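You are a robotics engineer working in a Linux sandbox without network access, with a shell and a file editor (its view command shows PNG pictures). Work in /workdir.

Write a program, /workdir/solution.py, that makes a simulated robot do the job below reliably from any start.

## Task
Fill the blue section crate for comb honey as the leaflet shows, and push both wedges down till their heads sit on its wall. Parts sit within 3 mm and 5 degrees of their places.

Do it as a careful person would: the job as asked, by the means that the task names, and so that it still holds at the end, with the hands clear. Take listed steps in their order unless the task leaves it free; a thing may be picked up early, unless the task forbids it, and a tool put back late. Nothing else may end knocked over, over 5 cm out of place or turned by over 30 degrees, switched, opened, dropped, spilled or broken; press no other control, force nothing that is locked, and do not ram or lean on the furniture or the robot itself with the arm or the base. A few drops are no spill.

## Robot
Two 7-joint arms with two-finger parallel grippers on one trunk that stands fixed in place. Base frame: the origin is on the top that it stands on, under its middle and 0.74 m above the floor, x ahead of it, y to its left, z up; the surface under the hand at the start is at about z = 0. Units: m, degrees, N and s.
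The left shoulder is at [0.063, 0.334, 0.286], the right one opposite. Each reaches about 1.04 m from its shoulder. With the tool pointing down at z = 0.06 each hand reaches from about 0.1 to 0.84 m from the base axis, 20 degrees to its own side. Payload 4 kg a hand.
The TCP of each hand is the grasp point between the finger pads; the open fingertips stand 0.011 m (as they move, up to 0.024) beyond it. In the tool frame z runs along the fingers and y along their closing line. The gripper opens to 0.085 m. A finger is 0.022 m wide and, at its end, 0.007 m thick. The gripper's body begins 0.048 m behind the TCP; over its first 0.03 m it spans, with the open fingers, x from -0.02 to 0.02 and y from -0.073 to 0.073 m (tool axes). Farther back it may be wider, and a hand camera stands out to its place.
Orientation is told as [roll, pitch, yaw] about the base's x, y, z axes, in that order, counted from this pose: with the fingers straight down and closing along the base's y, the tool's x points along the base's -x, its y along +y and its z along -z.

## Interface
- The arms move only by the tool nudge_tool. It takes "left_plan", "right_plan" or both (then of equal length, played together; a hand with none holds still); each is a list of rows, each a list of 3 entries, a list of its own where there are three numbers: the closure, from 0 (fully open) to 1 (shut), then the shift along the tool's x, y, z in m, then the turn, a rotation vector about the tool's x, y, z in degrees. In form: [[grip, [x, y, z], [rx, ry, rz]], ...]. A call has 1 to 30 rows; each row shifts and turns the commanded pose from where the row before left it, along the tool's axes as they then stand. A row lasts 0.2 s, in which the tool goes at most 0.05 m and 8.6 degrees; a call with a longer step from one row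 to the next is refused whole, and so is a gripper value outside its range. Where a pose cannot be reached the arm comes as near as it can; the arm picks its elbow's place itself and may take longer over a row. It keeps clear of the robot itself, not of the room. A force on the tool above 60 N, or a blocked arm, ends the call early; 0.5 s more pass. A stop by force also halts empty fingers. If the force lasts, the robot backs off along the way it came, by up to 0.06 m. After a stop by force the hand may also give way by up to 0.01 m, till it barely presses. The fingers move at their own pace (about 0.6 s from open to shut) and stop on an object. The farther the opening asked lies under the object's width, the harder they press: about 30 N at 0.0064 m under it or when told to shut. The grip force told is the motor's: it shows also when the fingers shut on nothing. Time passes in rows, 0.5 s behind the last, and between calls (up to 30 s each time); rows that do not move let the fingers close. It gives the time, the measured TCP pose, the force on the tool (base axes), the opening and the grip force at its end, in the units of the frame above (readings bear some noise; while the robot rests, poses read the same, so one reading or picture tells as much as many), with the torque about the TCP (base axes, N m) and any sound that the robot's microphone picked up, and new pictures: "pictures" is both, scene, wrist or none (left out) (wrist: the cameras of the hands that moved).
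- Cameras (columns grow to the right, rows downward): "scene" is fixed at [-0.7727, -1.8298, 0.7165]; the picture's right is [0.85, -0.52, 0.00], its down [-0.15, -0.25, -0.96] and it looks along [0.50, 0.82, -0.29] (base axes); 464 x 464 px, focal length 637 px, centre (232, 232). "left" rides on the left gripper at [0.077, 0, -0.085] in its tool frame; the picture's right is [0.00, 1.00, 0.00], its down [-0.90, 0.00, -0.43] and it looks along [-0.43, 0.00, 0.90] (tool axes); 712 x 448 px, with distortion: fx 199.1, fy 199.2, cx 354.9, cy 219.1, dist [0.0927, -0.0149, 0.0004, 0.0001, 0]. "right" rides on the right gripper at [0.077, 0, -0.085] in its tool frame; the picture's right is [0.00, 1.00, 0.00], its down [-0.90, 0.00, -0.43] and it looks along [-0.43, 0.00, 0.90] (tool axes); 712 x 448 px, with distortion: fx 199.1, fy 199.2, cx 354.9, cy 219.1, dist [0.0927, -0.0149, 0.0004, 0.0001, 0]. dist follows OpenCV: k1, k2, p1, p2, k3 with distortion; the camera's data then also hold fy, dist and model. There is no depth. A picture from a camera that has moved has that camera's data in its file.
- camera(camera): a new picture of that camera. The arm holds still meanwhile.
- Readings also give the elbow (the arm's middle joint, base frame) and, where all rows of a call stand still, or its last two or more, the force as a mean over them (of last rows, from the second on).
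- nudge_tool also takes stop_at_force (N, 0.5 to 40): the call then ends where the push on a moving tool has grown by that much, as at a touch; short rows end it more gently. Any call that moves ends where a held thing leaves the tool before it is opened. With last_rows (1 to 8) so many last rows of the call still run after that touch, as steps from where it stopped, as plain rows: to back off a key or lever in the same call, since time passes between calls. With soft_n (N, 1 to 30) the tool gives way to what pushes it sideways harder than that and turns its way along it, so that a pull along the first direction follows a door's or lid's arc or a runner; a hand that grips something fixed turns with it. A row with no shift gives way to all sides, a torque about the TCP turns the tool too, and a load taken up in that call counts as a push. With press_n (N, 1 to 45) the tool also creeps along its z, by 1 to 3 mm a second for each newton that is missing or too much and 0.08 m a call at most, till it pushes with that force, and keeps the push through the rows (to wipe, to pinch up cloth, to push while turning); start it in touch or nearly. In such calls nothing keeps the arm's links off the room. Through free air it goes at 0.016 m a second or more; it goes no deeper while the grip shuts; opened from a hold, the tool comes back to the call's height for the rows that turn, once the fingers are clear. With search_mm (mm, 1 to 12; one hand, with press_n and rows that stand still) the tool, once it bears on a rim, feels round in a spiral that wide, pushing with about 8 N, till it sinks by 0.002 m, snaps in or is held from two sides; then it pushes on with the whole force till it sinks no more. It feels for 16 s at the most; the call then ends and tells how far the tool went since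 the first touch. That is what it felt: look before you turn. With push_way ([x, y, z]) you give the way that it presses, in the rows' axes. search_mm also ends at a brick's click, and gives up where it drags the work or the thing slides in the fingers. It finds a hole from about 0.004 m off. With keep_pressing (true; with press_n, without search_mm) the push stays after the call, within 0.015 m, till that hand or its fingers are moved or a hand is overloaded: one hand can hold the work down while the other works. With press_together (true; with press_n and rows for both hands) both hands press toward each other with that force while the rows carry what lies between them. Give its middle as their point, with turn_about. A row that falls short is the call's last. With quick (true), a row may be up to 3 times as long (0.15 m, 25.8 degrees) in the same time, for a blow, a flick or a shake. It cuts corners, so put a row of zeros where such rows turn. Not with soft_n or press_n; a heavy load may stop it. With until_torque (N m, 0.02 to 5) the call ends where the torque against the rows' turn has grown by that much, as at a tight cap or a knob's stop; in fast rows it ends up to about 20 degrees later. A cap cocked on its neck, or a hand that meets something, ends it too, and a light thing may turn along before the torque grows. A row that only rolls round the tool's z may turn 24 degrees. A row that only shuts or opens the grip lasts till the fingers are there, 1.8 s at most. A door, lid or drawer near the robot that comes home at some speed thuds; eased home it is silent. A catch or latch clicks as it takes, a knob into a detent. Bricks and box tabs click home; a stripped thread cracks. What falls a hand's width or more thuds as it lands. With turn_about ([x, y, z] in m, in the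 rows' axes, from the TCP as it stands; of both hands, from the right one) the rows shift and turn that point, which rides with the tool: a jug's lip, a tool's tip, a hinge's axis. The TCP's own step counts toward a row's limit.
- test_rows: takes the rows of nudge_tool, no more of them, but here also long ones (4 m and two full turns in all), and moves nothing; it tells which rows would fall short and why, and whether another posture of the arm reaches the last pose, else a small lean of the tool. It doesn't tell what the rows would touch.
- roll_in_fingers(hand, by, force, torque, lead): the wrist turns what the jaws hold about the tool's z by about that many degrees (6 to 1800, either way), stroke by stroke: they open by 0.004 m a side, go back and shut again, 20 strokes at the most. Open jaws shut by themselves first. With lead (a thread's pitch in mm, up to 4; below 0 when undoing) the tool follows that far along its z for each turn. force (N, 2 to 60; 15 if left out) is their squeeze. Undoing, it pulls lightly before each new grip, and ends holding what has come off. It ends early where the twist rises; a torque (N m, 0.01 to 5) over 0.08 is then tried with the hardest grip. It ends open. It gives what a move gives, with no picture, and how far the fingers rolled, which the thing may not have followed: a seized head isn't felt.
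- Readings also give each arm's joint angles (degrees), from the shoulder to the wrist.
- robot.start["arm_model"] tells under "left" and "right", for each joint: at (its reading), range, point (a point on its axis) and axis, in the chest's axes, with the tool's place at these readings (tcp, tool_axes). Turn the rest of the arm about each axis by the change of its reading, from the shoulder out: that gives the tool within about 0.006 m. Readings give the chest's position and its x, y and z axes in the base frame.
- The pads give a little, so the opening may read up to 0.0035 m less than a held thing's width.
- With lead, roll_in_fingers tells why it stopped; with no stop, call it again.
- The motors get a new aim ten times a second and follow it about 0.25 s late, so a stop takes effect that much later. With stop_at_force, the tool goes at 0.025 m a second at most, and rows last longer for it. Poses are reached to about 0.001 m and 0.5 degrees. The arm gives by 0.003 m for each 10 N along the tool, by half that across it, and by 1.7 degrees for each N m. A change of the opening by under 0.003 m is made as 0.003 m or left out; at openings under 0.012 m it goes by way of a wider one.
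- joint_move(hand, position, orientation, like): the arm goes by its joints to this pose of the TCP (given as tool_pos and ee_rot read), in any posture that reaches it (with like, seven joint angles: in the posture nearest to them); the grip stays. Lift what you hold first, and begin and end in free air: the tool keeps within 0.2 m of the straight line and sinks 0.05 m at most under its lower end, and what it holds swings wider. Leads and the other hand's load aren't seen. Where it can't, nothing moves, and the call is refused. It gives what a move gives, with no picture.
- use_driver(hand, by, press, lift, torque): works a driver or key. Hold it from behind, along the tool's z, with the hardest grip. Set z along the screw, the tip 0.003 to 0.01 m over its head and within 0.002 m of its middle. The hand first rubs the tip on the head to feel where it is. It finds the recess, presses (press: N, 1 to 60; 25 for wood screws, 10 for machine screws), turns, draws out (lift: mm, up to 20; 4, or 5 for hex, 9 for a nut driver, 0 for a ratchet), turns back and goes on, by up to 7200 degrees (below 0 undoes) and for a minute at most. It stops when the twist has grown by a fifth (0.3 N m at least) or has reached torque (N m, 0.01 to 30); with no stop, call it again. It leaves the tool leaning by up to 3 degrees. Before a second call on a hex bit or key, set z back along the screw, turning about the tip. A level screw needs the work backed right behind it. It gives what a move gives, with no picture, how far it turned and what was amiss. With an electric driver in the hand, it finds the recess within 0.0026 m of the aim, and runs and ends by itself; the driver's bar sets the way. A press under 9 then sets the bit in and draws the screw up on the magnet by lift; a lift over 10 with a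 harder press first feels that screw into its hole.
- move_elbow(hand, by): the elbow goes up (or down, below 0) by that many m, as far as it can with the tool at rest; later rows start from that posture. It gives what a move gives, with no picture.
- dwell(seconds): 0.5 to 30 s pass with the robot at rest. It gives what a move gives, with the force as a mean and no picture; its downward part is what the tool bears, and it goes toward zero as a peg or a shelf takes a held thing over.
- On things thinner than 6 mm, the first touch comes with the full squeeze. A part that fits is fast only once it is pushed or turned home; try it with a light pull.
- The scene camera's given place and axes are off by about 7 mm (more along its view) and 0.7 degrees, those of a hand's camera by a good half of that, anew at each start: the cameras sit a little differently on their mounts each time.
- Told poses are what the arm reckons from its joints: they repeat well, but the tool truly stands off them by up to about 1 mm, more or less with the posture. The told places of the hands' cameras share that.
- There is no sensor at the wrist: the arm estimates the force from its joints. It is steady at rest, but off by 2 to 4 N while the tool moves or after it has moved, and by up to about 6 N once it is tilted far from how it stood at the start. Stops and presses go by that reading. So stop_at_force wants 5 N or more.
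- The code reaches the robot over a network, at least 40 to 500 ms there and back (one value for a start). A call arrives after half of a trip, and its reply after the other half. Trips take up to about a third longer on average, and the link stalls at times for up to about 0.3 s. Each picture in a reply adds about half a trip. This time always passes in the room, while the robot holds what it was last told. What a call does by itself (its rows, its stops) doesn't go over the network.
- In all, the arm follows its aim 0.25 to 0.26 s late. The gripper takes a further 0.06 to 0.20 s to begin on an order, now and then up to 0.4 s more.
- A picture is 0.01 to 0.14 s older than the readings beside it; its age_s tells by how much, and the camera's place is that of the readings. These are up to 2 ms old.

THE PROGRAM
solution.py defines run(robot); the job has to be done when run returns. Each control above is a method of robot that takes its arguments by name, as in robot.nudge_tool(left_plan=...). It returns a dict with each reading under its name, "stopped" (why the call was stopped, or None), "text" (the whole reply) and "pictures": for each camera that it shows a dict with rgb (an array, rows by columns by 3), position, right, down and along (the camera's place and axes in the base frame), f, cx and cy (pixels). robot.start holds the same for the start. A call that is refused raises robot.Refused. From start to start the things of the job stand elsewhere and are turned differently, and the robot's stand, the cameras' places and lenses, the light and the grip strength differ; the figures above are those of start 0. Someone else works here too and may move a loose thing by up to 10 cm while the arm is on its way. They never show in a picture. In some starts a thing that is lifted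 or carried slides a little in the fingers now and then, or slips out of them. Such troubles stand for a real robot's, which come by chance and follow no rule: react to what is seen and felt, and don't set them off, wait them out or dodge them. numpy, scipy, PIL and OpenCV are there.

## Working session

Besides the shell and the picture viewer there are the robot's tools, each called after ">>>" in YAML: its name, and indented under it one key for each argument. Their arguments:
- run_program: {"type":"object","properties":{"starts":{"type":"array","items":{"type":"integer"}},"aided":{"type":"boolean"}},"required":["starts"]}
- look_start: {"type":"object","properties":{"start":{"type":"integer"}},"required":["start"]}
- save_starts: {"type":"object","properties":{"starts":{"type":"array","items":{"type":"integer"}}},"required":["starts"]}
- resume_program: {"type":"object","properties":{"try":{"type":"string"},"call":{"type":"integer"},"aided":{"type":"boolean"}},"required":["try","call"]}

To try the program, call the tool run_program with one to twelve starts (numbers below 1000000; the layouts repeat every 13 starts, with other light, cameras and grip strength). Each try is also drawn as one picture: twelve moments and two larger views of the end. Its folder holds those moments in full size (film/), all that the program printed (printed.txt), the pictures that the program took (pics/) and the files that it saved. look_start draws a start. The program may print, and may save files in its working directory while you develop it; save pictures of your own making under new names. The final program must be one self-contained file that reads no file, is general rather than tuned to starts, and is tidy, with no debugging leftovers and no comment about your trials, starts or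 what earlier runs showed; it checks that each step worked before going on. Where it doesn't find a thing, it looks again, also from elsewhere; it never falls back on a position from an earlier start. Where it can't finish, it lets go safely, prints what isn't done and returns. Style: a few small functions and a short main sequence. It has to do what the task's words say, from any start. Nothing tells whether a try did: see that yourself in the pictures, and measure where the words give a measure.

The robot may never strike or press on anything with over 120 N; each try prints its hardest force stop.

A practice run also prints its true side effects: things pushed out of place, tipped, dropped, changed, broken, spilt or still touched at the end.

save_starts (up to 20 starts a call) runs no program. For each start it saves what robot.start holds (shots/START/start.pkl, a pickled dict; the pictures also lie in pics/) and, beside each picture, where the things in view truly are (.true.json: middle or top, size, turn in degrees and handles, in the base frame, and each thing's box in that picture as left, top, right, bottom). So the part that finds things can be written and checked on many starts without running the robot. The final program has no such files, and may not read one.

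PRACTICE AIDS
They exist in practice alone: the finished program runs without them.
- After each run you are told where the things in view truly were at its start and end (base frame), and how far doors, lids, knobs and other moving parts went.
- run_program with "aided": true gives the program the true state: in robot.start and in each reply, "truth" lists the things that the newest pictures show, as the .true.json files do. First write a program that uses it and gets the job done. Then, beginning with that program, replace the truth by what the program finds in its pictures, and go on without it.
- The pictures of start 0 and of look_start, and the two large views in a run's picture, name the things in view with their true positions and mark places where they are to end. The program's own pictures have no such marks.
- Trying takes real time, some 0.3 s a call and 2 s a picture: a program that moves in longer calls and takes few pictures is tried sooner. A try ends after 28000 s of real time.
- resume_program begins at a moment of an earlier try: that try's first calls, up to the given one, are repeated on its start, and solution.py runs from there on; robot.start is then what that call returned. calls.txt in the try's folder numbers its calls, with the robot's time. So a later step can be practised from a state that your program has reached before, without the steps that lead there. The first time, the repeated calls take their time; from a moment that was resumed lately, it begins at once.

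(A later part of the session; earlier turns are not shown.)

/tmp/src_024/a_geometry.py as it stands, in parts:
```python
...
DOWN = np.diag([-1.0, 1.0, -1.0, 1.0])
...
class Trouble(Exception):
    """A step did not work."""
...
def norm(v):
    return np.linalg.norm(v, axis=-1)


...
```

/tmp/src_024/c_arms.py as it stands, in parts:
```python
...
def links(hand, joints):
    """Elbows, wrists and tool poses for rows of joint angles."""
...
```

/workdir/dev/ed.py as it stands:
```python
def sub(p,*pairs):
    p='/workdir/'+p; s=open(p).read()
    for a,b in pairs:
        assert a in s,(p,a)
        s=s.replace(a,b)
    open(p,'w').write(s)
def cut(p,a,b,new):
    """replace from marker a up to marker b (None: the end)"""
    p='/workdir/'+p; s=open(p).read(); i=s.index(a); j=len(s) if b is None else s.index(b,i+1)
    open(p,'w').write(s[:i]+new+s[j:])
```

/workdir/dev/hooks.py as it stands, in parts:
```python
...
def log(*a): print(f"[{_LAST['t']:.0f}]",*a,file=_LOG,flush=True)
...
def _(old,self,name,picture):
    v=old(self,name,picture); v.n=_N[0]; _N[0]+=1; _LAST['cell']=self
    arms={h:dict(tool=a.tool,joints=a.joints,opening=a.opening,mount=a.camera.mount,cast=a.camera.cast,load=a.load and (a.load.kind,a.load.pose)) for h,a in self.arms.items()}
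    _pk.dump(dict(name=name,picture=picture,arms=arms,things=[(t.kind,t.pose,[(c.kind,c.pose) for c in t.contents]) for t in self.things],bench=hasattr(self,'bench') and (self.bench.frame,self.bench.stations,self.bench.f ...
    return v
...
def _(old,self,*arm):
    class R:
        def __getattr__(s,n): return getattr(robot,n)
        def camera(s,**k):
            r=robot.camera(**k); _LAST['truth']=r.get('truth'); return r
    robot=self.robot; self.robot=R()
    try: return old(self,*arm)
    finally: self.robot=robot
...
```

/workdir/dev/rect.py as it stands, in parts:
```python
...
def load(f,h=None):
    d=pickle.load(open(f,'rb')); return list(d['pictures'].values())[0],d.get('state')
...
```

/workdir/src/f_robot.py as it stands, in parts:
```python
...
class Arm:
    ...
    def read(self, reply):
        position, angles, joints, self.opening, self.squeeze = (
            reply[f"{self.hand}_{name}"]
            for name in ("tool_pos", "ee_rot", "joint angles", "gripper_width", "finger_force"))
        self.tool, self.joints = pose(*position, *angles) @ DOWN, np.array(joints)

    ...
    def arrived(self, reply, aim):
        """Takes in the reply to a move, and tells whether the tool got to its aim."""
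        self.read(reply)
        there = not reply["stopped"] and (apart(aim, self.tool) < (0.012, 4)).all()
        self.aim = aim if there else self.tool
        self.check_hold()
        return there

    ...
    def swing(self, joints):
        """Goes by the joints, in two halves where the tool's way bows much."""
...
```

```bash
cd /workdir; cat src/f_robot.py
```

```text
# ---------------------------------------------------------------- moving and looking

ROW_LIMIT = np.array([0.046, 8.0])
LIFT, BACK_OFF, GAPE, RELEASE = 0.11, 0.03, 0.011, 0.005


def straight(corners, step):
    """Poses along straight lines between the corners, a row apart."""
    poses = []
    for a, b in zip(corners, corners[1:]):
        count = int((apart(a, b) / (step, min(ROW_LIMIT[1], 400 * step))).max()) + 1
        poses += [a @ twist(between(a, b) * (i + 1) / count) for i in range(count)]
    return poses


class Arm:
    """One arm: its readings, the pose it was last told, and what it holds."""

    def __init__(self, robot, hand):
        self.robot, self.hand = robot, hand
        self.read(robot.start)
        self.aim, self.closure = self.tool, 0.0
        self.load = self.grasp = self.empty = self.dropped = None
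        self.camera = Camera(robot.start["pictures"][hand], self.tool)
        self.free = View(self.camera, robot.start["pictures"][hand]["rgb"], self.tool, (), fingers(FULL_OPENING)).free

    def read(self, reply):
        position, angles, joints, self.opening, self.squeeze = (
            reply[f"{self.hand}_{name}"]
            for name in ("tool_pos", "ee_rot", "joint angles", "gripper_width", "finger_force"))
        self.tool, self.joints = pose(*position, *angles) @ DOWN, np.array(joints)

    def points(self):
        """Points on the hand and on its load, in the tool's axes."""
        return np.vstack([hand_points(self.opening)] + ([self.load.points] if self.load else []))

    def held(self):
        """The load where it is in the room."""
        return Thing(self.load.kind, self.tool @ self.load.pose)

    def plan(self, poses):
        steps = [between(a, b) for a, b in zip([self.aim, *poses], poses)]
        return {f"{self.hand}_plan": [[self.closure, v[:3].tolist(), np.degrees(v[3:]).tolist()] for v in steps]}

    def arrived(self, reply, aim):
        """Takes in the reply to a move, and tells whether the tool got to its aim."""
        self.read(reply)
        there = not reply["stopped"] and (apart(aim, self.tool) < (0.012, 4)).all()
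        self.aim = aim if there else self.tool
        self.check_hold()
        return there

    def check_hold(self):
        if self.load and self.opening < self.empty:
            self.dropped, self.load = self.held(), None
            raise Trouble(f"the {self.dropped.kind} slipped out")

    def follow(self, poses, **stops):
        """Moves through the poses, a row each. Tells whether a touch ended the move."""
        for i in range(0, len(poses), 30):
            reply = self.robot.nudge_tool(pictures="none", **self.plan(poses[i:i + 30]), **stops)
            if not self.arrived(reply, poses[i:i + 30][-1]):
                if stops and reply["stopped"]:
                    return True
                raise Trouble(f"the {self.hand} arm stopped short: {reply['stopped']}")
        return False

    def move(self, goal):
        self.follow(straight([self.aim, goal], ROW_LIMIT[0]))

    def feel(self, goals, step=0.005, force=10):
        """Moves slowly through the goals, allowing for how far the arm is off its aim. Tells whether it met nothing."""
        allowance = inv(self.tool) @ self.aim
        return not self.follow(straight([self.aim, *(goal @ allowance for goal in goals)], step), stop_at_force=force)

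    def grip(self, opening):
        self.closure = float(np.clip(1 - opening / FULL_OPENING, 0, 1))
        self.follow([self.aim])

    def take(self, part, grasp):
        self.grip(grasp.width - 0.008)
        if abs(self.opening - grasp.width) > min(0.004, grasp.width / 2):
            raise Trouble(f"the grip missed the {part.kind}")
        self.grasp, self.empty, self.dropped = grasp, min(self.opening - 0.002, max(grasp.width - 0.005, MM)), None
        self.load = Thing(part.kind, aligned(inv(self.tool) @ part.pose, np.eye(3)[1], np.zeros(3)))
        self.load.pose[1, 3] = inv(grasp.pose)[1, 3]

    def release(self):
        """Opens the fingers a little and draws them off what they held."""
        away, self.load = self.held().pose[:3, :3] @ self.grasp.out if self.load else UP, None
        self.grip(self.opening + RELEASE)
        self.feel([pose(*BACK_OFF * away) @ self.tool])
        self.move(raised(self.aim, 0.05))

    def rise(self, height=0.15):
        """Goes straight up till hand and load are above a height."""
        self.feel([raised(self.tool, max(height - apply(self.tool, self.points())[:, 2].min(), 0))])

    def swing(self, joints):
        """Goes by the joints, in two halves where the tool's way bows much."""
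        start, middle, goal = links(self.hand, np.linspace(self.joints, joints, 3))[2]
        ends = np.array([start[:3, 3], goal[:3, 3]])
        if norm(middle[:3, 3] - ends.mean(0)) > 0.12 or middle[2, 3] < ends[:, 2].min() - 0.025:
            self.swing((self.joints + joints) / 2)
            return self.swing(joints)
        angles = Rotation.from_matrix((goal @ DOWN)[:3, :3]).as_euler("xyz", degrees=True)
        try:
            reply = self.robot.joint_move(hand=self.hand, position=goal[:3, 3].tolist(), orientation=angles.tolist(),
                                          like=joints.tolist())
        except self.robot.Refused as refusal:
            raise Trouble(f"the {self.hand} arm can't get there: {refusal}")
        if not self.arrived(reply, goal):
            raise Trouble(f"the {self.hand} arm stopped short: {reply['stopped']}")
        self.aim = self.tool


def joint_line(corners, step):
    pieces = [np.linspace(a, b, int(np.abs(b - a).max() / step) + 2)[1:] for a, b in zip(corners, corners[1:])]
    return np.vstack(pieces)


def detours(hand, start, goal, level):
    """Postures to try on the way between two: above the ends, with the upper arm upright, then random ones.

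    With level, the hand leans as it does at one of the ends and stays at about their height."""
    ends = links(hand, np.array([start, goal]))[2]
    for height in (0.02, 0.04, 0.08, 0.12, 0.18):
        yield from posture(hand, raised(ends, height))
    for end, lean in product((start, goal), (0.5, 0)):
        yield end * (1, lean, 1, 1, 1, 1, 1)
    random = np.random.default_rng(0)
    for spread in np.linspace(0.2, 2, 500):
        joints = start + random.random() * (goal - start)
        shift, spin = spread * random.normal((0, 0, 0.04), 0.06), spread * random.normal(0, (0.15, 0.15, 0.6))
        tool = pose(*shift) @ links(hand, joints)[2][0] @ twist(np.r_[0, 0, 0, spin])
        if level:
            end = ends[random.integers(2)]
            R = tool[:2, :3] @ end[:2, :3].T
            yaw = np.degrees(np.arctan2(R[1, 0] - R[0, 1], R[0, 0] + R[1, 1]))
            tool = pose(*tool[:2, 3], ends[:, 2, 3].max() + 0.05 * random.random(), yaw=yaw) @ pose(*-end[:3, 3]) @ end
        yield posture(hand, tool, spread * random.normal(0, 8))[0]
        if spread > 0.5 and not level:
            yield joints + spread * random.normal(0, 15, 7)


def route(room, hand, start, goal, points, load=None, ease=1):
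    """Postures from start to goal between which the arm keeps clear. Two trees grow till they meet.

    Near a tight end it keeps as clear as it is there. A load is carried low, level and away from the bench's edge;
    ease tells how strictly."""
    def gaps(joints):
        yield joint_room(joints)
        tools = links(hand, joints)[2]
        if load:
            middle = apply(tools @ load.pose, load.shape.middle[None])[:, 0]
            yield -middle[:, 2]
            yield (tools @ load.pose)[:, 2, 2]
            yield BENCH_WIDTH - room.bench.depth(middle)
        yield room.thing_gap(tools, points)
        yield room.robot_gap(hand, joints, points)

    def clear(a, b):
        for joints in (joint_line([a, b], step) for step in (15, 2.5)):
            far = (np.abs(joints[:, None] - [start, goal]).max(-1) - 15).clip(0)
            for gap, end, (wanted, margin, growth) in zip(gaps(joints), at_ends, needs):
                if (gap < np.minimum(wanted, (end - margin + growth * far).min(1))).any():
                    return False
        return True

    def grown(tree, target):
        for branch in sorted(tree, key=lambda branch: norm(branch[-1] - target) + 20 * len(branch))[:3]:
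            if clear(branch[-1], target):
                tree.append([*branch, target])
                return tree[-1]

    # For each gap: how much is wanted, how much less than at an end will do, and how that grows by the degree.
    care = [(1, 0.02 * ease, 0), (1, 0.01 * ease ** 2, 0), (0.15, 0.01 * ease, 0)] if load else []
    needs = [(3, 1, 0), *care, (0.025, 0.002, 0.0005), (0.025, 0.002, 0.0005)]
    at_ends = list(gaps(np.array([start, goal])))
    if at_ends[-1][1] < (0.002 if load else 0.015):
        raise Trouble(f"no room for the {hand} arm")
    if clear(start, goal):
        return [start, goal]
    trees = [[start]], [[goal]]
    for via in detours(hand, start, goal, load and ease < 4):
        if np.isfinite(via).all() and clear(via, via):
            there, back = (grown(tree, via) for tree in trees)
            if there and back:
                corners = there + back[-2::-1]
                for i in range(len(corners) - 2, 0, -1):
                    if clear(corners[i - 1], corners[i + 1]):
                        del corners[i]
                return corners
    if load and ease < 16:
        return route(room, hand, start, goal, points, load, ease * 2.5)
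    raise Trouble(f"no free way for the {hand} arm")


@lru_cache(None)
def lookout(hand, azimuth, radius, tilt, height):
    """A tool pose out from the shoulder that looks down, with the camera on the far side."""
    side = 1 if hand == "left" else -1
    return pose(*SHOULDER[hand][:2], yaw=side * azimuth) @ pose(radius, 0, height, pitch=-tilt) @ pose(yaw=180) @ DOWN


class Cell:
    """The robot and what it knows of the bench."""

    def __init__(self, robot, steps):
        self.robot, self.steps, self.places = robot, steps, [place for group in steps for place in group]
        self.arms = {hand: Arm(robot, hand) for hand in HANDS}
        self.scene_camera = Camera(robot.start["pictures"]["scene"], np.eye(4))
        self.things, self.tries, self.rest, self.centre = [], [], {}, None
        self.start_views = [self.view(name, picture) for name, picture in robot.start["pictures"].items()]
        self.bench = find_bench(self.start_views)

    def view(self, name, picture):
        rods, hands = list(MAST), {hand: (fingers(round(arm.opening, 3)), arm.tool) for hand, arm in self.arms.items()}
        for hand, arm in self.arms.items():
            rods.append((SHOULDER[hand] * (1, 1, 0), SHOULDER[hand], LINK_RADIUS))
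            rods += arm_rods(hand, arm.joints)[:2 if hand == name else 3]
        if name == "scene":
            rods = [rod for rod in rods if rod[0][2] < 0.8]
            return View(self.scene_camera, picture["rgb"], np.eye(4), rods, None, hands.values())
        arm = self.arms[name]
        return View(arm.camera, picture["rgb"], arm.tool, rods, hands[name][0], [hands[other(name)]])

    def look(self, *arms):
        reply = self.robot.dwell(seconds=0.5)
        for arm in arms:
            arm.read(reply)
            arm.check_hold()
        return [self.view(arm.hand, self.robot.camera(camera=arm.hand)["pictures"][arm.hand]) for arm in arms]

    def room(self, hand):
        """What is in a hand's way."""
        arm = self.arms[other(hand)]
        return Room(self.bench, self.things + ([arm.held()] if arm.load else []), arm.joints)

    @property
    def crate(self):
        return next(thing for thing in self.things if thing.kind == "crate")

    def contents(self):
        return tuple(place.part for place in self.places if place.part)

    def pack(self, place, T):
        """Notes the pose, in the crate's axes, of the part in a place."""
        place.part = Thing(place.kind, T)
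        self.crate.contents = self.contents()

    def unpack(self, place):
        """Counts the part in a place among the loose things again."""
        self.things.append(Thing(place.kind, self.crate.pose @ place.part.pose))
        place.part = None
        self.crate.contents = self.contents()

    def travel(self, arm, goal):
        """Takes the arm through free air to a posture."""
        for joints in route(self.room(arm.hand), arm.hand, arm.joints, goal, arm.points(), arm.load)[1:]:
            arm.swing(joints)

    def clear_postures(self, hand, tools):
        """Those of the tool poses that an empty hand can take with room to spare, as postures."""
        room, points, joints = self.room(hand), hand_points(FULL_OPENING), posture(hand, tools)
        joints = joints[joint_room(joints) > 5]
        off_things = room.thing_gap(links(hand, joints)[2], points) > 0.04
        return joints[off_things & (room.robot_gap(hand, joints, points) > 0.03)]

    def park(self, arm, may_ask=True):
        """Takes an arm out of the other one's way. If that one blocks its own, it is parked first."""
        self.rest[arm.hand] = arm.joints
        tools = [lookout(arm.hand, azimuth, 0.3, 0, 0.34) for azimuth in (90, 75, 60, 45, 30, 105, 120, 15, 0)]
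        for joints in self.clear_postures(arm.hand, tools)[:1]:
            self.rest[arm.hand] = joints
            try:
                if apart(links(arm.hand, joints)[2][0], arm.tool)[0] > 0.03:
                    self.travel(arm, joints)
            except Trouble:
                if not may_ask:
                    raise
                self.park(self.arms[other(arm.hand)], False)
                self.park(arm, False)

    def lookouts(self, centre, radius, count):
        """Postures, by hand, from which the cameras best see the bench round a centre."""
        cells = plane(0.08, radius / 8, centre, (radius, radius)).reshape(-1, 3)
        depth = self.bench.depth(cells)
        cells = cells[(norm(cells[:, :2] - centre) < radius) & (depth > 0.2) & (depth < BENCH_WIDTH)]
        options = []
        for hand, arm in self.arms.items():
            tools = [lookout(hand, *spot) for spot in product(range(-120, 151, 30), (0.3, 0.45), (0, 20), (0.28, 0.33))]
            for joints in self.clear_postures(hand, tools):
                local = apply(inv(links(hand, joints)[2][0] @ arm.camera.mount), cells)
                shown = sample(arm.free, arm.camera.lens.pixels(local)[None])[0]
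                options.append([hand, joints, shown * np.minimum(1, (0.35 / norm(local)) ** 2)])
        chosen, seen = {hand: [] for hand in HANDS}, 0
        for _ in range(min(count, len(options))):
            best = int(np.argmax([np.sqrt(seen + worth + 0.05).sum() for _, _, worth in options]))
            hand, joints, worth = options.pop(best)
            chosen[hand].append(joints)
            seen = seen + worth
            for option in options:
                if option[0] == hand and abs(option[1][0] - joints[0]) < 5:
                    option[2] = option[2] / 2
        return chosen

    def survey(self, centre, radius, count):
        """New views of the bench round a centre."""
        views = []
        for hand, postures in self.lookouts(centre, radius, count).items():
            arm = self.arms[hand]
            for joints in sorted(postures, key=lambda joints: abs(joints[0] - arm.joints[0])):
                with suppress(Trouble):
                    self.travel(arm, joints)
                    if arm.closure:
                        arm.grip(FULL_OPENING)
                    views += self.look(arm)
            self.park(arm)
        return views

    def side_posts(self, arm, facing, stages):
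        """Postures from which an arm's camera sees a face from the side, the best first.

        Each stage is a room to keep clear in and a target to see there."""
        target, random = stages[0][1], np.random.default_rng(0)
        tools = np.tile(np.eye(4), (40000, 1, 1))
        angles = random.uniform((0, 100, 0), (360, 180, 360), (len(tools), 3))
        tools[:, :3, :3] = Rotation.from_euler("zyz", angles, degrees=True).as_matrix()
        tools[:, :3, 3] = target * (1, 1, 0) + random.uniform((-0.5, -0.5, 0.16), (0.5, 0.5, 0.34), (len(tools), 3))
        joints = posture(arm.hand, tools)
        tools, joints = tools[joint_room(joints) > 10], joints[joint_room(joints) > 10]
        frames, spread = tools @ arm.camera.mount, target + 0.08 * np.vstack([np.eye(3), -np.eye(3)])
        free = sample(arm.free, arm.camera.lens.pixels(apply(inv(frames), spread))).mean(1)
        distance, sight = norm(frames[:, :3, 3] - target), unit(frames[:, :3, 3] - target)
        worth = free ** 3 * (0.3 * norm(sight[:, :2]) + np.abs(sight @ facing)) / np.maximum(distance, 0.27)
        worth *= ramp(sight[:, 2], -0.2, 0.35) * (1 - np.abs(joints - arm.joints).max(1) / 600)
        for i in np.argsort(-worth)[:(worth > 0.3).sum()]:
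            rays = [apply(inv(tools[i]), np.linspace(aim + 0.1 * sight[i], frames[i, :3, 3], 25)) for _, aim in stages]
            if all(room.robot_gap(arm.hand, joints[i], points)[0] > gap and room.thing_gap(tools[i], points)[0] > gap
                   for (room, _), ray in zip(stages, rays) for points, gap in ((arm.points(), 0.045), (ray, 0.01))):
                yield joints[i]
```

```bash
cd /workdir; ls runs/024_start407 runs/025_start407 | grep -v "^v[0-9]" ; cat runs/024_start407/printed.txt | tail -20; python - <<'EOF'
import json,glob
f=sorted(glob.glob('/workdir/shots/*/pics/*left.true.json'))[0]
d=json.load(open(f)); print(json.dumps(d)[:2500])
EOF
cat dev/hooks.py
```

```text
runs/024_start407:
calls.txt
film
film.png
pics
printed.txt
solution.py

runs/025_start407:
calls.txt
film
film.png
log.txt
pics
printed.txt
solution.py
Trouble: the section slipped out
Trouble: the section doesn't go in
The crate is filled and wedged.
{"time_s": 0.0, "things": [{"name": "section crate", "centre": [0.216, -0.371, 0.038], "size": [0.228, 0.133, 0.075], "yaw": 90.0, "tilt": 0, "foot_top_z": [0.0, 0.075], "box": [-28, -20, 198, 47]}, {"name": "slotted separator", "centre": [0.238, -0.698, 0.047], "size": [0.236, 0.003, 0.074], "yaw": -80.0, "tilt": 0, "foot_top_z": [0.01, 0.084]}, {"name": "honey section", "centre": [0.01, -0.211, 0.054], "size": [0.108, 0.048, 0.108], "yaw": -78.0, "tilt": 0, "foot_top_z": [0.0, 0.108]}, {"name": "honey section", "centre": [0.094, -0.151, 0.054], "size": [0.108, 0.048, 0.108], "yaw": -90.0, "tilt": 0, "foot_top_z": [0.0, 0.108]}, {"name": "honey section", "centre": [0.192, -0.138, 0.054], "size": [0.108, 0.048, 0.108], "yaw": -95.0, "tilt": 0, "foot_top_z": [0.0, 0.108], "box": [238, -14, 303, -2]}, {"name": "honey section", "centre":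 [0.284, -0.156, 0.054], "size": [0.108, 0.048, 0.108], "yaw": -74.0, "tilt": 0, "foot_top_z": [0.0, 0.108], "box": [178, -17, 303, 81]}, {"name": "follower board", "centre": [0.287, -0.689, 0.078], "size": [0.216, 0.01, 0.135], "yaw": -80.0, "tilt": 0, "foot_top_z": [0.01, 0.145], "box": [-28, 21, -22, 30]}, {"name": "wedge", "centre": [0.123, -0.543, 0.051], "size": [0.024, 0.02, 0.082], "yaw": -93.0, "tilt": 0, "foot_top_z": [0.01, 0.092]}, {"name": "wedge", "centre": [0.118, -0.612, 0.051], "size": [0.024, 0.02, 0.082], "yaw": -93.0, "tilt": 0, "foot_top_z": [0.01, 0.092]}, {"name": "wedge rack", "centre": [0.119, -0.577, 0.03], "size": [0.13, 0.06, 0.06], "yaw": -93.0, "tilt": 0, "foot_top_z": [0.0, 0.06]}, {"name": "board rack", "centre": [0.263, -0.693, 0.021], "size": [0.16, 0.1, 0.042], "yaw": -80.0, "tilt": 0, "foot_top_z": [0.0, 0.042], "box": [-29, 33, -17, 53]}, {"name": "yellow fittings box lid flap", "centre": [0.165, -1.015, 0.002], "handles": [[0.165, -1.002, 0.002]], "moves": "turns", "axis": [1.0, 0.0, 0.0], "pivot": [0.165, -1.034, 0.002], "now": 0.0, "shut_open": [90.0, 0.0]}, {"name": "yellow fittings box left lid wing", "centre": [0.064, -1.102, 0.002], "handles": [[0.051, -1.091, 0.002]], "moves": "turns", "axis": [0.0, 1.0, 0.0], "pivot": [0.083, -1.105, 0.002], "now": 0.0, "shut_open": [90.0, 0.0]}, {"name": "yellow fittings box lid", "centre": [0.165, -1.105, 0.002], "moves": "turns", "axis": [1.0, 0.0, 0.0], "pivot": [0.165, -1.177, 0.002], "now": 0.0, "shut_open": [90.0, 0.0]}]}

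# ================================================================ dev hooks
import pickle as _pk, time as _tm, sys as _sys
np.set_printoptions(precision=3, suppress=True, linewidth=200, legacy='1.25')
_N=[0]; _T0=_tm.time(); _LAST={'t':0,'calls':0}; _LOG=open('log.txt','w')
def log(*a): print(f"[{_LAST['t']:.0f}]",*a,file=_LOG,flush=True)
def _md(v): return ' '.join(f'{x:.1f}' for x in np.r_[v[:3]*1000,np.degrees(v[3:])])
def _wrap(owner,name):
    def deco(f):
        if owner is None: old=globals()[name]; globals()[name]=lambda *a,**k:f(old,*a,**k)
        else: old=getattr(owner,name); setattr(owner,name,lambda *a,**k:f(old,*a,**k))
    return deco
@_wrap(Cell,'view')
def _(old,self,name,picture):
    v=old(self,name,picture); v.n=_N[0]; _N[0]+=1; _LAST['cell']=self
    arms={h:dict(tool=a.tool,joints=a.joints,opening=a.opening,mount=a.camera.mount,cast=a.camera.cast,load=a.load and (a.load.kind,a.load.pose)) for h,a in self.arms.items()}
    _pk.dump(dict(name=name,picture=picture,arms=arms,things=[(t.kind,t.pose,[(c.kind,c.pose) for c in t.contents]) for t in self.things],bench=hasattr(self,'bench') and (self.bench.frame,self.bench.stations,self.bench.feet),truth=_LAST.get('truth'),t=_LAST['t']),open(f'v{v.n:03d}.pkl','wb'))
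    return v
@_wrap(Cell,'look')
def _(old,self,*arm):
    class R:
        def __getattr__(s,n): return getattr(robot,n)
        def camera(s,**k):
            r=robot.camera(**k); _LAST['truth']=r.get('truth'); return r
    robot=self.robot; self.robot=R()
    try: return old(self,*arm)
    finally: self.robot=robot
@_wrap(Arm,'read')
def _(old,self,reply):
    old(self,reply); self.force=np.array(reply[self.hand+'_ft_force']); _LAST['t']=reply['time']
    if reply['stopped']: log('  STOP',self.hand,reply['stopped'],'tool',self.tool[:3,3],'F',self.force,'w',self.opening)
    for l in reply['text'].split('\n'):
        if any(k in l for k in('sound','thud','click','short','slip','left the')): log('  TEXT',l[:200])
@_wrap(Cell,'travel')
def _(old,self,arm,goal):
    old(self,arm,goal); log('  travel',arm.hand,goal.round(),'off',(arm.joints-goal).round())
@_wrap(Arm,'swing')
def _(old,self,j):
    old(self,j)
    if norm(links(self.hand,self.joints)[0]-links(self.hand,j)[0])[0]>0.03: log('  SWING OFF',self.hand,j.round(),(self.joints-j).round())
@_wrap(Arm,'feel')
def _(old,self,goal,*a,**k):
    r=old(self,goal,*a,**k); log('  feel',r,'off',_md(between(goal[-1],self.tool)),'F',self.force); return r
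@_wrap(Arm,'grip')
def _(old,self,w):
    old(self,w); log(f'  grip {w*1000:.1f} -> {self.opening*1000:.1f} {self.squeeze}N')
@_wrap(None,'examine')
def _(old,views,slacks,*a,**k):
    before={t:t.pose for t in slacks}; r=old(views,slacks,*a,**k); cell=_LAST['cell']
    if len(views)<=2:
        crate=next((t for t in slacks if t.kind=='crate'),None)
        log(f'  v{views[0].n}{"+"*(len(views)-1)}',' | '.join(f"{t.kind[:3]} {s:.2f} "+(f"at {_md(between(crate.pose,t.pose@pose(yaw=180*((inv(crate.pose)@t.pose)[0,0]<0))))} " if crate and t is not crate else '')+(f"moved {_md(between(before[t],t.pose))}" if len(slacks)==1 or (len(slacks)==2 and t is not crate) else '') for t,s in zip(slacks,r)))
    return r
@_wrap(None,'plan_next')
def _(old,*a,**k):
    p=old(*a,**k)
    log('PLAN',p.place.name,p.place.pose[:3,3],f'w{p.grasp.width*1000:.0f}',p.hand,f'effort {p.effort:.1f} part',p.part.pose[:3,3],'grasp',p.grasp.pose[:3,3],'z',p.grasp.pose[:3,2],'x',p.grasp.pose[:3,0],'real',round(_tm.time()-_T0),'cpu',round(_tm.process_time()),'MB',__import__('resource').getrusage(0).ru_maxrss//1000); return p
@_wrap(None,'seated')
def _(old,cell,views,place,lim):
    r=old(cell,views,place,lim); log('SEATED' if r else 'UNSEATED',place.kind,_md(between(place.pose,place.part.pose))); return r
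@_wrap(None,'take_stock')
def _(old,cell):
    log('STOCK'); old(cell); log('  stock:',' | '.join(f'{t.kind} {t.pose[:3,3]} {np.degrees(np.arctan2(t.pose[1,0],t.pose[0,0])):.0f}'+(f' TILT {np.degrees(np.arccos(t.pose[2,2])):.0f}' if t.pose[2,2]<0.999 else '') for t in cell.things))
@_wrap(Trouble,'__init__')
def _(old,self,*a):
    old(self,*a); log('TROUBLE',*a)
@_wrap(None,'misfit')
def _(old,cell,eyes,goal,*a):
    r=old(cell,eyes,goal,*a); log(f'  misfit {r*1000:.1f}:',_md(between(cell.crate.pose@goal@pose(yaw=180*(goal[0,0]<0)),eyes[0].held().pose@pose(yaw=180*(goal[0,0]<0))))); return r
@_wrap(None,'find_fallen')
def _(old,views,kind,*a):
    t=old(views,kind,*a); log('FALLEN',kind,f'v{views[-1].n}',t and f'{t.middle} up {t.pose[2,:3]} low {t.points[:,2].min():.4f}'); return t
```

```bash
cd /workdir; python dev/lint.py; OMP_NUM_THREADS=1 timeout 560 python dev/t_plan.py 2>&1 | tail -30
```

```text
unused top ['run', '_sys', '_']
unused methods []
unused attrs set()
turned undefined {'angles'}
find_bench shadows {'_'}
find shadows {'_'}
tumbles shadows {'_'}
tumbles long 30
find_fallen shadows {'_'}
route long 50
insert shadows {'_'}
log undefined {'a'}
_wrap undefined {'k', 'a'}
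_ unused {'__getattr__', 's', 'camera'}
_ undefined {'k', 'arm', 'R'}
_ undefined {'k', 'a'}
_ unused {'cell'}
_ undefined {'k', 'a'}
_ undefined {'k', 'a'}
_ undefined {'a'}
_ undefined {'a'}
_ undefined {'a'}
__init__ long 28
lookouts shadows {'_'}
side_posts shadows {'_'}
way unused {'side', 'beside'}
strain shadows {'_'}
__getattr__ unused {'s'}
camera unused {'s'}
0 r9/20[32,0.5] r13/20[28,0.7] l9/20[36,0.4] r5/0[37,0.6] l4/10[28,0.5] r6/10[31,0.7] r10/20[31,0.5] r4/10[28,1.0] Pr0 Pr0 59s
1 l5/0(z17,t4)[29,0.6] l15/40(z17,t5)[-] l12/30(z16,t6)[37,0.7] l11/20[30,0.9] r3/0[30,0.7] l2/0[28,0.8] l11/0(z17,t3)[29,0.8] l3/0[29,0.8] Pr0 Pl0 126s
2 l6/10[28,0.4] l8/30[28,0.8] l3/10[30,0.7] r5/30[25,0.5] l3/0[31,0.7] l3/0[28,0.8] l2/10[27,1.0] l0/0[30,0.9] Pl0 Pl0 40s
3 l5/0[35,0.5] r15/40[26,0.8] r8/30[31,1.0] l7/30[26,0.8] r6/0[29,0.7] l3/10[30,0.7] r3/10[29,0.9] l0/0[31,0.9] Pl15 Pl0 43s
4 l7/0[36,0.4] r10/30[31,1.0] r8/30[25,0.9] r5/0[27,0.6] l4/10[26,0.8] l3/10[25,0.5] r3/10[28,1.0] l0/0[30,0.9] Pr0 Pl0 52s
5 l3/0[32,0.6] l1/0[29,0.8] l1/0[29,0.8] l3/0[28,0.8] l2/0[28,0.8] l1/0[23,0.8] l0/0(z16,t0)[27,1.0] l0/0[28,0.9] Pl0 Pl0 17s
6 l3/0[37,0.5] r6/0[28,0.8] r2/0[29,0.8] r6/10[32,0.8] l4/0[30,0.6] r1/0[31,0.8] l5/0[33,1.0] l5/0(z17,t0)[34,0.9] Pl0 Pl0 38s
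7 l3/0[27,0.8] l1/0[33,0.8] l1/0[33,0.8] r8/30[26,0.9] l3/0[28,0.8] l3/0[27,0.8] l3/10[27,0.9] l2/0[28,1.0] Pl0 Pl0 39s
8 l3/0[28,0.5] l12/20[29,0.8] l5/20[30,0.8] r7/30[27,0.8] l3/0[32,0.8] l2/0[28,0.8] l2/20[27,1.0] l0/0[27,1.0] Pl0 Pl0 32s
9 l3/0[38,0.7] r6/30[28,0.9] r2/10[30,0.9] r19/30[30,0.9] l7/40[29,1.0] l3/0[27,1.0] l4/20[27,0.8] l1/0[26,0.8] Pl0 Pl0 38s
10 l4/10[27,0.8] l7/30[39,1.0] l5/20[28,0.9] l12/20[34,1.0] l3/0[29,1.0] l2/0[27,0.8] l2/0[32,0.8] l1/0[36,0.7] Pl0 Pl0 37s
11 l8/20[27,0.6] r7/20[30,0.4] r2/10[31,0.8] r5/0[32,0.8] r2/0[34,0.7] l5/0[28,0.8] l2/10[27,1.0] l1/0[30,0.9] Pr0 Pl0 41s
12 r3/0(z17,t1)[35,1.0] r5/30[32,1.0] r4/20[28,1.0] r11/30[34,0.9] r7/20[30,0.9] r3/10[24,1.0] r6/30[27,0.7] r1/0[27,0.5] Pr0 Pr15 56s
```

```bash
cd /workdir; cat runs/024_start404/printed.txt; cat dev/t_plan.py; grep -n -i "refus" runs/024_start404/calls.txt | head; grep -l "can't get there" runs/*/printed.txt; grep -h "can't get there" runs/*/printed.txt
```

```text
Trouble: the left arm can't get there: it found no way there; nothing moved
Trouble: the follower slipped out
Trouble: lost sight of the wedge in the hand
The crate is filled and wedged.
exec(open('/workdir/dev/lib.py').read()); exec(open('/workdir/dev/fake.py').read())
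import time
from multiprocessing import Pool
cv2.setNumThreads(1)
def setup(s):
    st=pickle.load(open(f'/workdir/shots/{s}/start.pkl','rb')); cell=Cell(Fake(st),leaflet_steps())
    park_both(cell); cell.things=true_things(s)
    cell.bench=Bench(*pickle.load(open(sorted(glob.glob(f'/workdir/dev/bench{s%13}_*'))[0],'rb')))
    return cell
def one(s):
    t0=time.time(); out=[]
    try:
        cell=setup(s)
        for _ in range(8):
            p=plan_next(cell); arm=cell.arms[p.hand]
            tool=p.grasp.pose; tilt=np.degrees(np.arccos(-tool[2,2]))
            out.append(f"{p.hand[0]}{p.effort:.0f}/{tilt:.0f}")
            cell.park(cell.arms[other(p.hand)]); arm.grip(p.grasp.width+GAPE); cell.travel(arm,p.over_part)
            cell.things.remove(p.part); arm.empty=0; arm.load=Thing(p.part.kind,inv(p.grasp.pose)); cs=route(cell.room(arm.hand),arm.hand,arm.joints,p.over_place,arm.points(),arm.load)
            L=links(arm.hand,joint_line(cs,3))[2]@arm.load.pose; z,t=L[:,2,3].max()*100,np.degrees(np.arccos(L[:,2,2].clip(-1,1).min()))
            if z>15.5 or t>9: out[-1]+=f"(z{z:.0f},t{t:.0f})"
            arm.swing(p.over_place)
            tl=[cell.crate.pose@leg[-1] for leg in p.place.tools(p.flip@p.grasp.pose)]; w=post_watcher(cell,arm,tl)
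            d=(w[0].tool@w[0].camera.mount)[:3,3]-tl[1][:3,3] if w else None
            out[-1]+=f"[{norm(d)*100:.0f},{abs(unit(d)@tl[1][:3,1]):.1f}]" if w else '[-]'; arm.load=None
            cell.pack(p.place,p.place.pose)
        for w in cell.steps[-1]:
            h,q,T=plan_press(cell,cell.crate.pose@w.pose@pose(z=.082)); out.append(f"P{h[0]}{np.degrees(np.arccos(-T[2,2].round(6))):.0f}")
    except Trouble as e: out.append(str(e))
    return f"{s%13} "+' '.join(out)+f' {time.time()-t0:.0f}s'
if __name__=='__main__':
  with Pool(2) as p:
    for l in p.imap(one,[int(a) for a in sys.argv[1:]] or [0,1,2,3,4,5,6,20,8,9,10,11,12]): print(l,flush=True)
runs/024_start404/printed.txt
Trouble: the left arm can't get there: it found no way there; nothing moved
```

```bash
cd /workdir; head -3 runs/024_start404/calls.txt | cut -c1-300; awk 'NR>=100 && NR<=190' runs/024_start404/calls.txt | cut -c1-200
```

```text
1 1.6 s nudge_tool
2 4.2 s nudge_tool
3 12.6 s joint_move
100 259.2 s nudge_tool
101 260.6 s dwell
102 261.0 s camera
103 261.5 s camera
104 263.8 s nudge_tool
105 265.8 s nudge_tool
106 267.0 s nudge_tool
107 268.4 s dwell
108 268.8 s camera
109 269.3 s camera
110 293.5 s joint_move
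111 296.4 s joint_move
112 298.3 s nudge_tool
113 304.3 s joint_move
114 309.0 s joint_move
115 314.2 s joint_move
116 315.6 s dwell
117 316.0 s camera
118 320.4 s nudge_tool
119 321.7 s dwell
120 322.1 s camera
121 324.6 s nudge_tool
122 326.8 s nudge_tool
123 330.2 s nudge_tool
124 331.4 s nudge_tool
125 339.2 s joint_move
126 342.3 s joint_move
127 345.3 s joint_move
128 347.8 s joint_move
129 348.8 s nudge_tool
130 380.2 s dwell
131 380.5 s camera
132 382.1 s nudge_tool
133 383.4 s dwell
134 383.8 s camera
135 387.3 s nudge_tool
136 388.7 s dwell
137 389.0 s camera
138 391.6 s nudge_tool
139 392.9 s dwell
140 393.2 s camera
141 397.5 s nudge_tool
142 398.8 s dwell
143 399.1 s camera
144 400.8 s nudge_tool
145 402.2 s dwell
146 402.5 s camera
147 404.8 s nudge_tool
148 407.1 s nudge_tool
149 408.3 s nudge_tool
150 409.7 s dwell
151 410.0 s camera
152 425.2 s nudge_tool
153 433.1 s joint_move
154 436.2 s joint_move
155 439.6 s joint_move
156 441.9 s joint_move
157 443.3 s dwell
158 443.6 s camera
159 447.9 s nudge_tool
160 449.3 s dwell
161 449.6 s camera
162 452.1 s nudge_tool
163 454.1 s nudge_tool
164 457.4 s nudge_tool
165 458.7 s nudge_tool
166 464.8 s joint_move
167 468.4 s joint_move
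168 471.6 s joint_move
169 475.2 s joint_move
170 476.3 s nudge_tool
171 480.8 s joint_move
172 482.1 s dwell
173 482.5 s camera
174 483.2 s camera
175 485.2 s nudge_tool
176 486.5 s dwell
177 486.9 s camera
178 487.4 s camera
179 491.0 s nudge_tool
180 492.4 s dwell
181 492.7 s camera
182 493.3 s camera
183 496.0 s nudge_tool
184 497.3 s dwell
185 497.6 s camera
186 498.2 s camera
187 504.6 s nudge_tool
188 505.9 s dwell
189 506.2 s camera
190 506.8 s camera
```

```bash
cd /workdir; awk '{k=substr($4,1,1); if($4=="joint_move")k="J"; printf "%s%s", (NR%20==1? "\n" $1 "@" $2 " ":""), k} END{print ""}' runs/024_start404/calls.txt | head -40; ls runs/024_start404/pics | grep png | tr '\n' ' ' | cut -c1-1500
```

```text
1@1.6 nnJdcJJdcJdcJdcJdcJd
21@45.6 cJdcJJJJJJdcJdcJJJJJ
41@114.4 dcJdcJJJJJJdcJdcJJJJ
61@170.2 nJJJJdcndcnnnnJJJnJJ
81@235.5 dccndccndccndccndccn
101@260.6 dccnnndccJJnJJJdcndc
121@324.6 nnnnJJJJndcndcndcndc
141@397.5 ndcndcnnndcnJJJJdcnd
161@449.6 cnnnnJJJJnJdccndccnd
181@492.7 ccndccndccndccndccnn
201@523.4 ndccJnJJJJdcndcnnnnJ
221@576.9 JnJJnJJJdccndccndccn
241@615.1 dccnnnnnnJdcJJJdcJnd
261@657.1 cJdcJdcJdcJJJJJdcJdc
281@708.1 JdcJJJJnJdcndcnnnnJJ
301@764.1 JJnJJdccndccndccndcc
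321@794.6 ndccndccnnndccJJJnJJ
341@832.0 JdcndcnnnnJJJnJJdccn
361@868.3 dccndccndccndccndccn
381@894.4 dccnnndccJJJJnJJdcnd
401@932.4 cnnnnnndcJJJdcJndcJd
421@973.3 cJdcJdcJJJJJndcJdcJd
441@1022.1 cJJJJnJJdcndcnnnnJJn
461@1071.8 JJJdccndccndccndccnd
481@1098.0 ccndccndccnnndccJJJJ
501@1141.3 nJJJdcndcnnnnJJJnJJd
521@1187.6 ccndccndccndccnnndcc
541@1220.1 JJnJdcndcnnnnJnJJdcc
561@1270.2 ndccndccndccndccndcc
581@1316.2 nJJJnJdccndccndccndc
601@1348.6 cnnnnnnJdcJJJJdcJndc
621@1399.4 JdcJdcJdcJJJJJdcJdcJ
641@1450.0 dcJJJJnJJJJJdcndcnnn
661@1499.3 nJnJJdccndccndccndcc
681@1536.5 ndccndccndccndccndcc
701@1573.5 ndccnnndccJJJJnJdcnn
721@1617.0 nnnJdcnnnnJJJndcJJJJ
741@1663.5 JndcJdcJdcJJ
000_left.png 000_right.png 000_scene.png 006_left.png 012_right.png 016_left.png 019_left.png 023_left.png 027_left.png 031_left.png 042_right.png 046_right.png 057_left.png 061_left.png 071_right.png 074_right.png 089_left.png 093_left.png 107_left.png 108_right.png 112_left.png 113_right.png 116_left.png 117_right.png 120_left.png 121_right.png 125_left.png 126_right.png 129_left.png 130_right.png 135_left.png 137_right.png 147_left.png 150_left.png 164_left.png 167_left.png 170_left.png 173_left.png 176_left.png 180_left.png 185_left.png 193_left.png 197_left.png 210_left.png 211_right.png 214_left.png 215_right.png 218_left.png 219_right.png 223_left.png 224_right.png 227_left.png 228_right.png 231_left.png 232_right.png 235_left.png 236_right.png 242_left.png 243_right.png 252_left.png 255_left.png 272_left.png 273_right.png 276_left.png 277_right.png 280_left.png 281_right.png 285_left.png 286_right.png 295_left.png 301_right.png 305_left.png 308_left.png 311_left.png 314_left.png 322_right.png 325_right.png 328_right.png 337_left.png 340_left.png 354_left.png 355_right.png 358_left.png 359_right.png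 362_left.png 363_right.png 366_left.png 367_right.png 370_left.png 371_right.png 374_left.png 375_right.png 381_left.png 382_right.png 391_right.png 394_right.png 407_right.png 408_left.png 411_right.png 412_left.png 415_right.png 416_left.png 419_right.png 420_left.png 423_right.png 424_left.png 427_right.png 428_left.png 432_right.png 433_left.png 438_right.png 439_left.p
```

```bash
cd /workdir; python - <<'EOF'
exec(open('dev/ed.py').read())
cut('src/f_robot.py','    def swing(self, joints):','def joint_line','''    def swing(self, joints):
        """Goes by the joints, in two halves where the tool's way bows much or the robot refuses it."""
        start, middle, goal = links(self.hand, np.linspace(self.joints, joints, 3))[2]
        ends = np.array([start[:3, 3], goal[:3, 3]])
        angles = Rotation.from_matrix((goal @ DOWN)[:3, :3]).as_euler("xyz", degrees=True)
        if norm(middle[:3, 3] - ends.mean(0)) < 0.12 and middle[2, 3] > ends[:, 2].min() - 0.025:
            with suppress(self.robot.Refused):
                reply = self.robot.joint_move(hand=self.hand, position=ends[1].tolist(), orientation=angles.tolist(),
                                              like=joints.tolist())
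                if not self.arrived(reply, goal):
                    raise Trouble(f"the {self.hand} arm stopped short: {reply['stopped']}")
                self.aim = self.tool
                return
        if np.abs(joints - self.joints).max() < 25:
            raise Trouble(f"the {self.hand} arm can't get there")
        self.swing((self.joints + joints) / 2)
        self.swing(joints)


''')
sub('dev/hooks.py',("""def _(old,self,j):
    old(self,j)
""","""def _(old,self,j):
    robot=self.robot
    class R:
        Refused=robot.Refused
        def __getattr__(s,n): return getattr(robot,n)
        def joint_move(s,**k):
            try: return robot.joint_move(**k)
            except robot.Refused as e: log('  REFUSED',self.hand,self.joints.round(),'->',np.round(k['like']),e); raise
    if type(robot).__name__!='R': self.robot=R()
    try: old(self,j)
    finally: self.robot=robot
"""))
EOF
python dev/build.py hooks; cat dev/fake.py
```

```text
1898 lines
# kinematic stand-in for the robot, for offline checks of the planner
class Fake:
    class Refused(Exception): pass
    def __init__(s,start):
        s.start=start; s.st=dict(start); s.t=0
        s.T={h:pose(*start[h+'_tool_pos'],*start[h+'_ee_rot'])@DOWN for h in HANDS}
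    def rep(s,h=None,q=None):
        if h:
            T=s.T[h]; s.st[h+'_tool_pos']=T[:3,3].tolist(); s.st[h+'_ee_rot']=Rotation.from_matrix((T@DOWN)[:3,:3]).as_euler('xyz',degrees=True).tolist()
            s.st[h+'_joint angles']=list(posture(h,T)[0] if q is None else q)
        s.st['time']=s.t; s.st['text']=''; return dict(s.st)
    def nudge_tool(s,**k):
        h='left' if 'left_plan' in k else 'right'; rows=k[h+'_plan']; assert 1<=len(rows)<=30
        for g,d,r in rows:
            assert norm(d)<=0.05 and norm(r)<=8.6,(d,r)
            s.T[h]=s.T[h]@twist(np.r_[d,np.radians(r)]); s.st[h+'_gripper_width']=0.085*(1-g); s.t+=0.2
        s.t+=0.7
        return s.rep(h)
    def test_rows(s,**k): return {'text':''}
    def joint_move(s,hand,position,orientation,like):
        s.T[hand]=pose(*position,*orientation)@DOWN; s.t+=4; return s.rep(hand,like)
    def dwell(s,seconds): s.t+=seconds; return s.rep()
    def camera(s,camera): return {'pictures':{camera:s.start['pictures'][camera]}}
```

```bash
cd /workdir; sed -i 's/if np.abs(joints - self.joints).max() < 25:/if np.abs(joints - self.joints).max() < 10:/' src/f_robot.py; python dev/build.py hooks
```

```text
1898 lines
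```

>>> run_program:
  starts: [404,417]

```text
start 404: the program ran to its end; ended at 1131 s after 500 calls; force stops 0; side effects: none; picture: runs/026_start404/film.png
truly, at the start (base frame, m): section crate middle [0.162, 0.058, 0.038], turned -90.0 degrees; slotted separator middle [0.18, -0.211, 0.047], turned -74.0 degrees; honey section middle [0.217, 0.392, 0.054], turned 63.0 degrees; honey section middle [0.04, 0.224, 0.054], turned -6.0 degrees; honey section middle [0.23, 0.269, 0.054], turned 8.0 degrees; honey section middle [-0.001, 0.095, 0.054], turned -6.0 degrees; follower board middle [0.229, -0.198, 0.078], turned -74.0 degrees; wedge middle [0.028, -0.147, 0.051], turned -112.0 degrees; wedge middle [0.002, -0.212, 0.051], turned -112.0 degrees; section crate leaflet middle [0.424, 0.104, 0.133], turned -85.0 degrees; board rack middle [0.205, -0.204, 0.021], turned -74.0 degrees
truly, at the end (base frame, m): section crate middle [0.161, 0.06, 0.038], turned -90.0 degrees; slotted separator middle [0.172, 0.06, 0.051], turned 90.0 degrees; honey section middle [0.147, 0.005, 0.059], turned -90.0 degrees; honey section middle [0.198, 0.115, 0.059], turned 90.0 degrees; honey section middle [0.146, 0.114, 0.059], turned 90.0 degrees; honey section middle [0.198, 0.006, 0.059], turned 90.0 degrees; follower board middle [0.117, 0.06, 0.073], turned -90.0 degrees; wedge middle [0.102, -0.006, 0.064], turned -90.0 degrees; wedge middle [0.101, 0.124, 0.064], turned -90.0 degrees; scrap tray middle [0.075, 0.655, 0.015], turned -90.0 degrees; yellow fittings box left lid wing middle [0.014, -0.652, 0.002], turned to 0.0 degrees (shut 90.0, open 0.0); yellow fittings box lid middle [0.115, -0.655, 0.002], turned to 0.0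 degrees (shut 90.0, open 0.0); yellow fittings box lid flap middle [0.115, -0.565, 0.002], turned to 0.0 degrees (shut 90.0, open 0.0); yellow fittings box back wall middle [0.115, -0.751, 0.002], turned to -0.0 degrees (shut 90.0, open 0.0); yellow fittings box left back ear middle [0.004, -0.751, 0.002], turned to 0.0 degrees (shut 90.0, open 0.0); yellow fittings box right lid wing middle [0.215, -0.652, 0.002], turned to 0.0 degrees (shut 90.0, open 0.0)
truly, parts that move: yellow fittings box left lid wing turns from 90 (shut) to 0 (open) degrees: 0 at the start, 0 to 0 on the way, 0 at the end; yellow fittings box lid turns from 90 (shut) to 0 (open) degrees: 0 at the start, 0 to 0 on the way, 0 at the end; yellow fittings box lid flap turns from 90 (shut) to 0 (open) degrees: 0 at the start, 0 to 0 on the way, 0 at the end; yellow fittings box back wall turns from 90 (shut) to 0 (open) degrees: -0 at the start, -0 to -0 on the way, -0 at the end; yellow fittings box left back ear turns from 90 (shut) to 0 (open) degrees: 0 at the start, 0 to 0 on the way, 0 at the end; yellow fittings box right lid wing turns from 90 (shut) to 0 (open) degrees: 0 at the start, 0 to 0 on the way, 0 at the end; yellow fittings box right back ear turns from 90 (shut) to 0 (open) degrees: 0 at the start, 0 to 0 on the way, 0 at the end
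The crate is filled and wedged.

start 417: the program ran to its end; ended at 916 s after 477 calls; force stops 0; side effects: none; picture: runs/026_start417/film.png
truly, at the start (base frame, m): section crate middle [0.162, 0.058, 0.038], turned -90.0 degrees; slotted separator middle [0.18, -0.211, 0.047], turned -74.0 degrees; honey section middle [0.217, 0.392, 0.054], turned 63.0 degrees; honey section middle [0.04, 0.224, 0.054], turned -6.0 degrees; honey section middle [0.23, 0.269, 0.054], turned 8.0 degrees; honey section middle [-0.001, 0.095, 0.054], turned -6.0 degrees; follower board middle [0.229, -0.198, 0.078], turned -74.0 degrees; wedge middle [0.028, -0.147, 0.051], turned -112.0 degrees; wedge middle [0.002, -0.212, 0.051], turned -112.0 degrees; section crate leaflet middle [0.424, 0.104, 0.133], turned -85.0 degrees; board rack middle [0.205, -0.204, 0.021], turned -74.0 degrees
truly, at the end (base frame, m): section crate middle [0.161, 0.058, 0.038], turned -90.0 degrees; slotted separator middle [0.172, 0.058, 0.051], turned 90.0 degrees; honey section middle [0.146, 0.003, 0.059], turned -90.0 degrees; honey section middle [0.199, 0.113, 0.059], turned 90.0 degrees; honey section middle [0.147, 0.112, 0.059], turned 90.0 degrees; honey section middle [0.198, 0.003, 0.059], turned 90.0 degrees; follower board middle [0.118, 0.059, 0.073], turned -90.0 degrees; wedge middle [0.102, -0.007, 0.064], turned -90.0 degrees; wedge middle [0.103, 0.123, 0.064], turned -90.0 degrees; scrap tray middle [0.075, 0.655, 0.015], turned -90.0 degrees; yellow fittings box left lid wing middle [0.014, -0.652, 0.002], turned to 0.0 degrees (shut 90.0, open 0.0); yellow fittings box lid middle [0.115, -0.655, 0.002], turned to 0.0 degrees (shut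 90.0, open 0.0); yellow fittings box lid flap middle [0.115, -0.565, 0.002], turned to 0.0 degrees (shut 90.0, open 0.0); yellow fittings box back wall middle [0.115, -0.751, 0.002], turned to -0.0 degrees (shut 90.0, open 0.0); yellow fittings box left back ear middle [0.004, -0.751, 0.002], turned to 0.0 degrees (shut 90.0, open 0.0); yellow fittings box right lid wing middle [0.215, -0.652, 0.002], turned to 0.0 degrees (shut 90.0, open 0.0)
truly, parts that move: yellow fittings box left lid wing turns from 90 (shut) to 0 (open) degrees: 0 at the start, 0 to 0 on the way, 0 at the end; yellow fittings box lid turns from 90 (shut) to 0 (open) degrees: 0 at the start, 0 to 0 on the way, 0 at the end; yellow fittings box lid flap turns from 90 (shut) to 0 (open) degrees: 0 at the start, 0 to 0 on the way, 0 at the end; yellow fittings box back wall turns from 90 (shut) to 0 (open) degrees: -0 at the start, -0 to -0 on the way, -0 at the end; yellow fittings box left back ear turns from 90 (shut) to 0 (open) degrees: 0 at the start, 0 to 0 on the way, 0 at the end; yellow fittings box right lid wing turns from 90 (shut) to 0 (open) degrees: 0 at the start, 0 to 0 on the way, 0 at the end; yellow fittings box right back ear turns from 90 (shut) to 0 (open) degrees: 0 at the start, 0 to 0 on the way, 0 at the end; yellow fittings box right side turns from 90 (shut) to 0 (open) degrees: 0 at the start, 0 to 0 on the way, 0 at the end
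The crate is filled and wedged.
```

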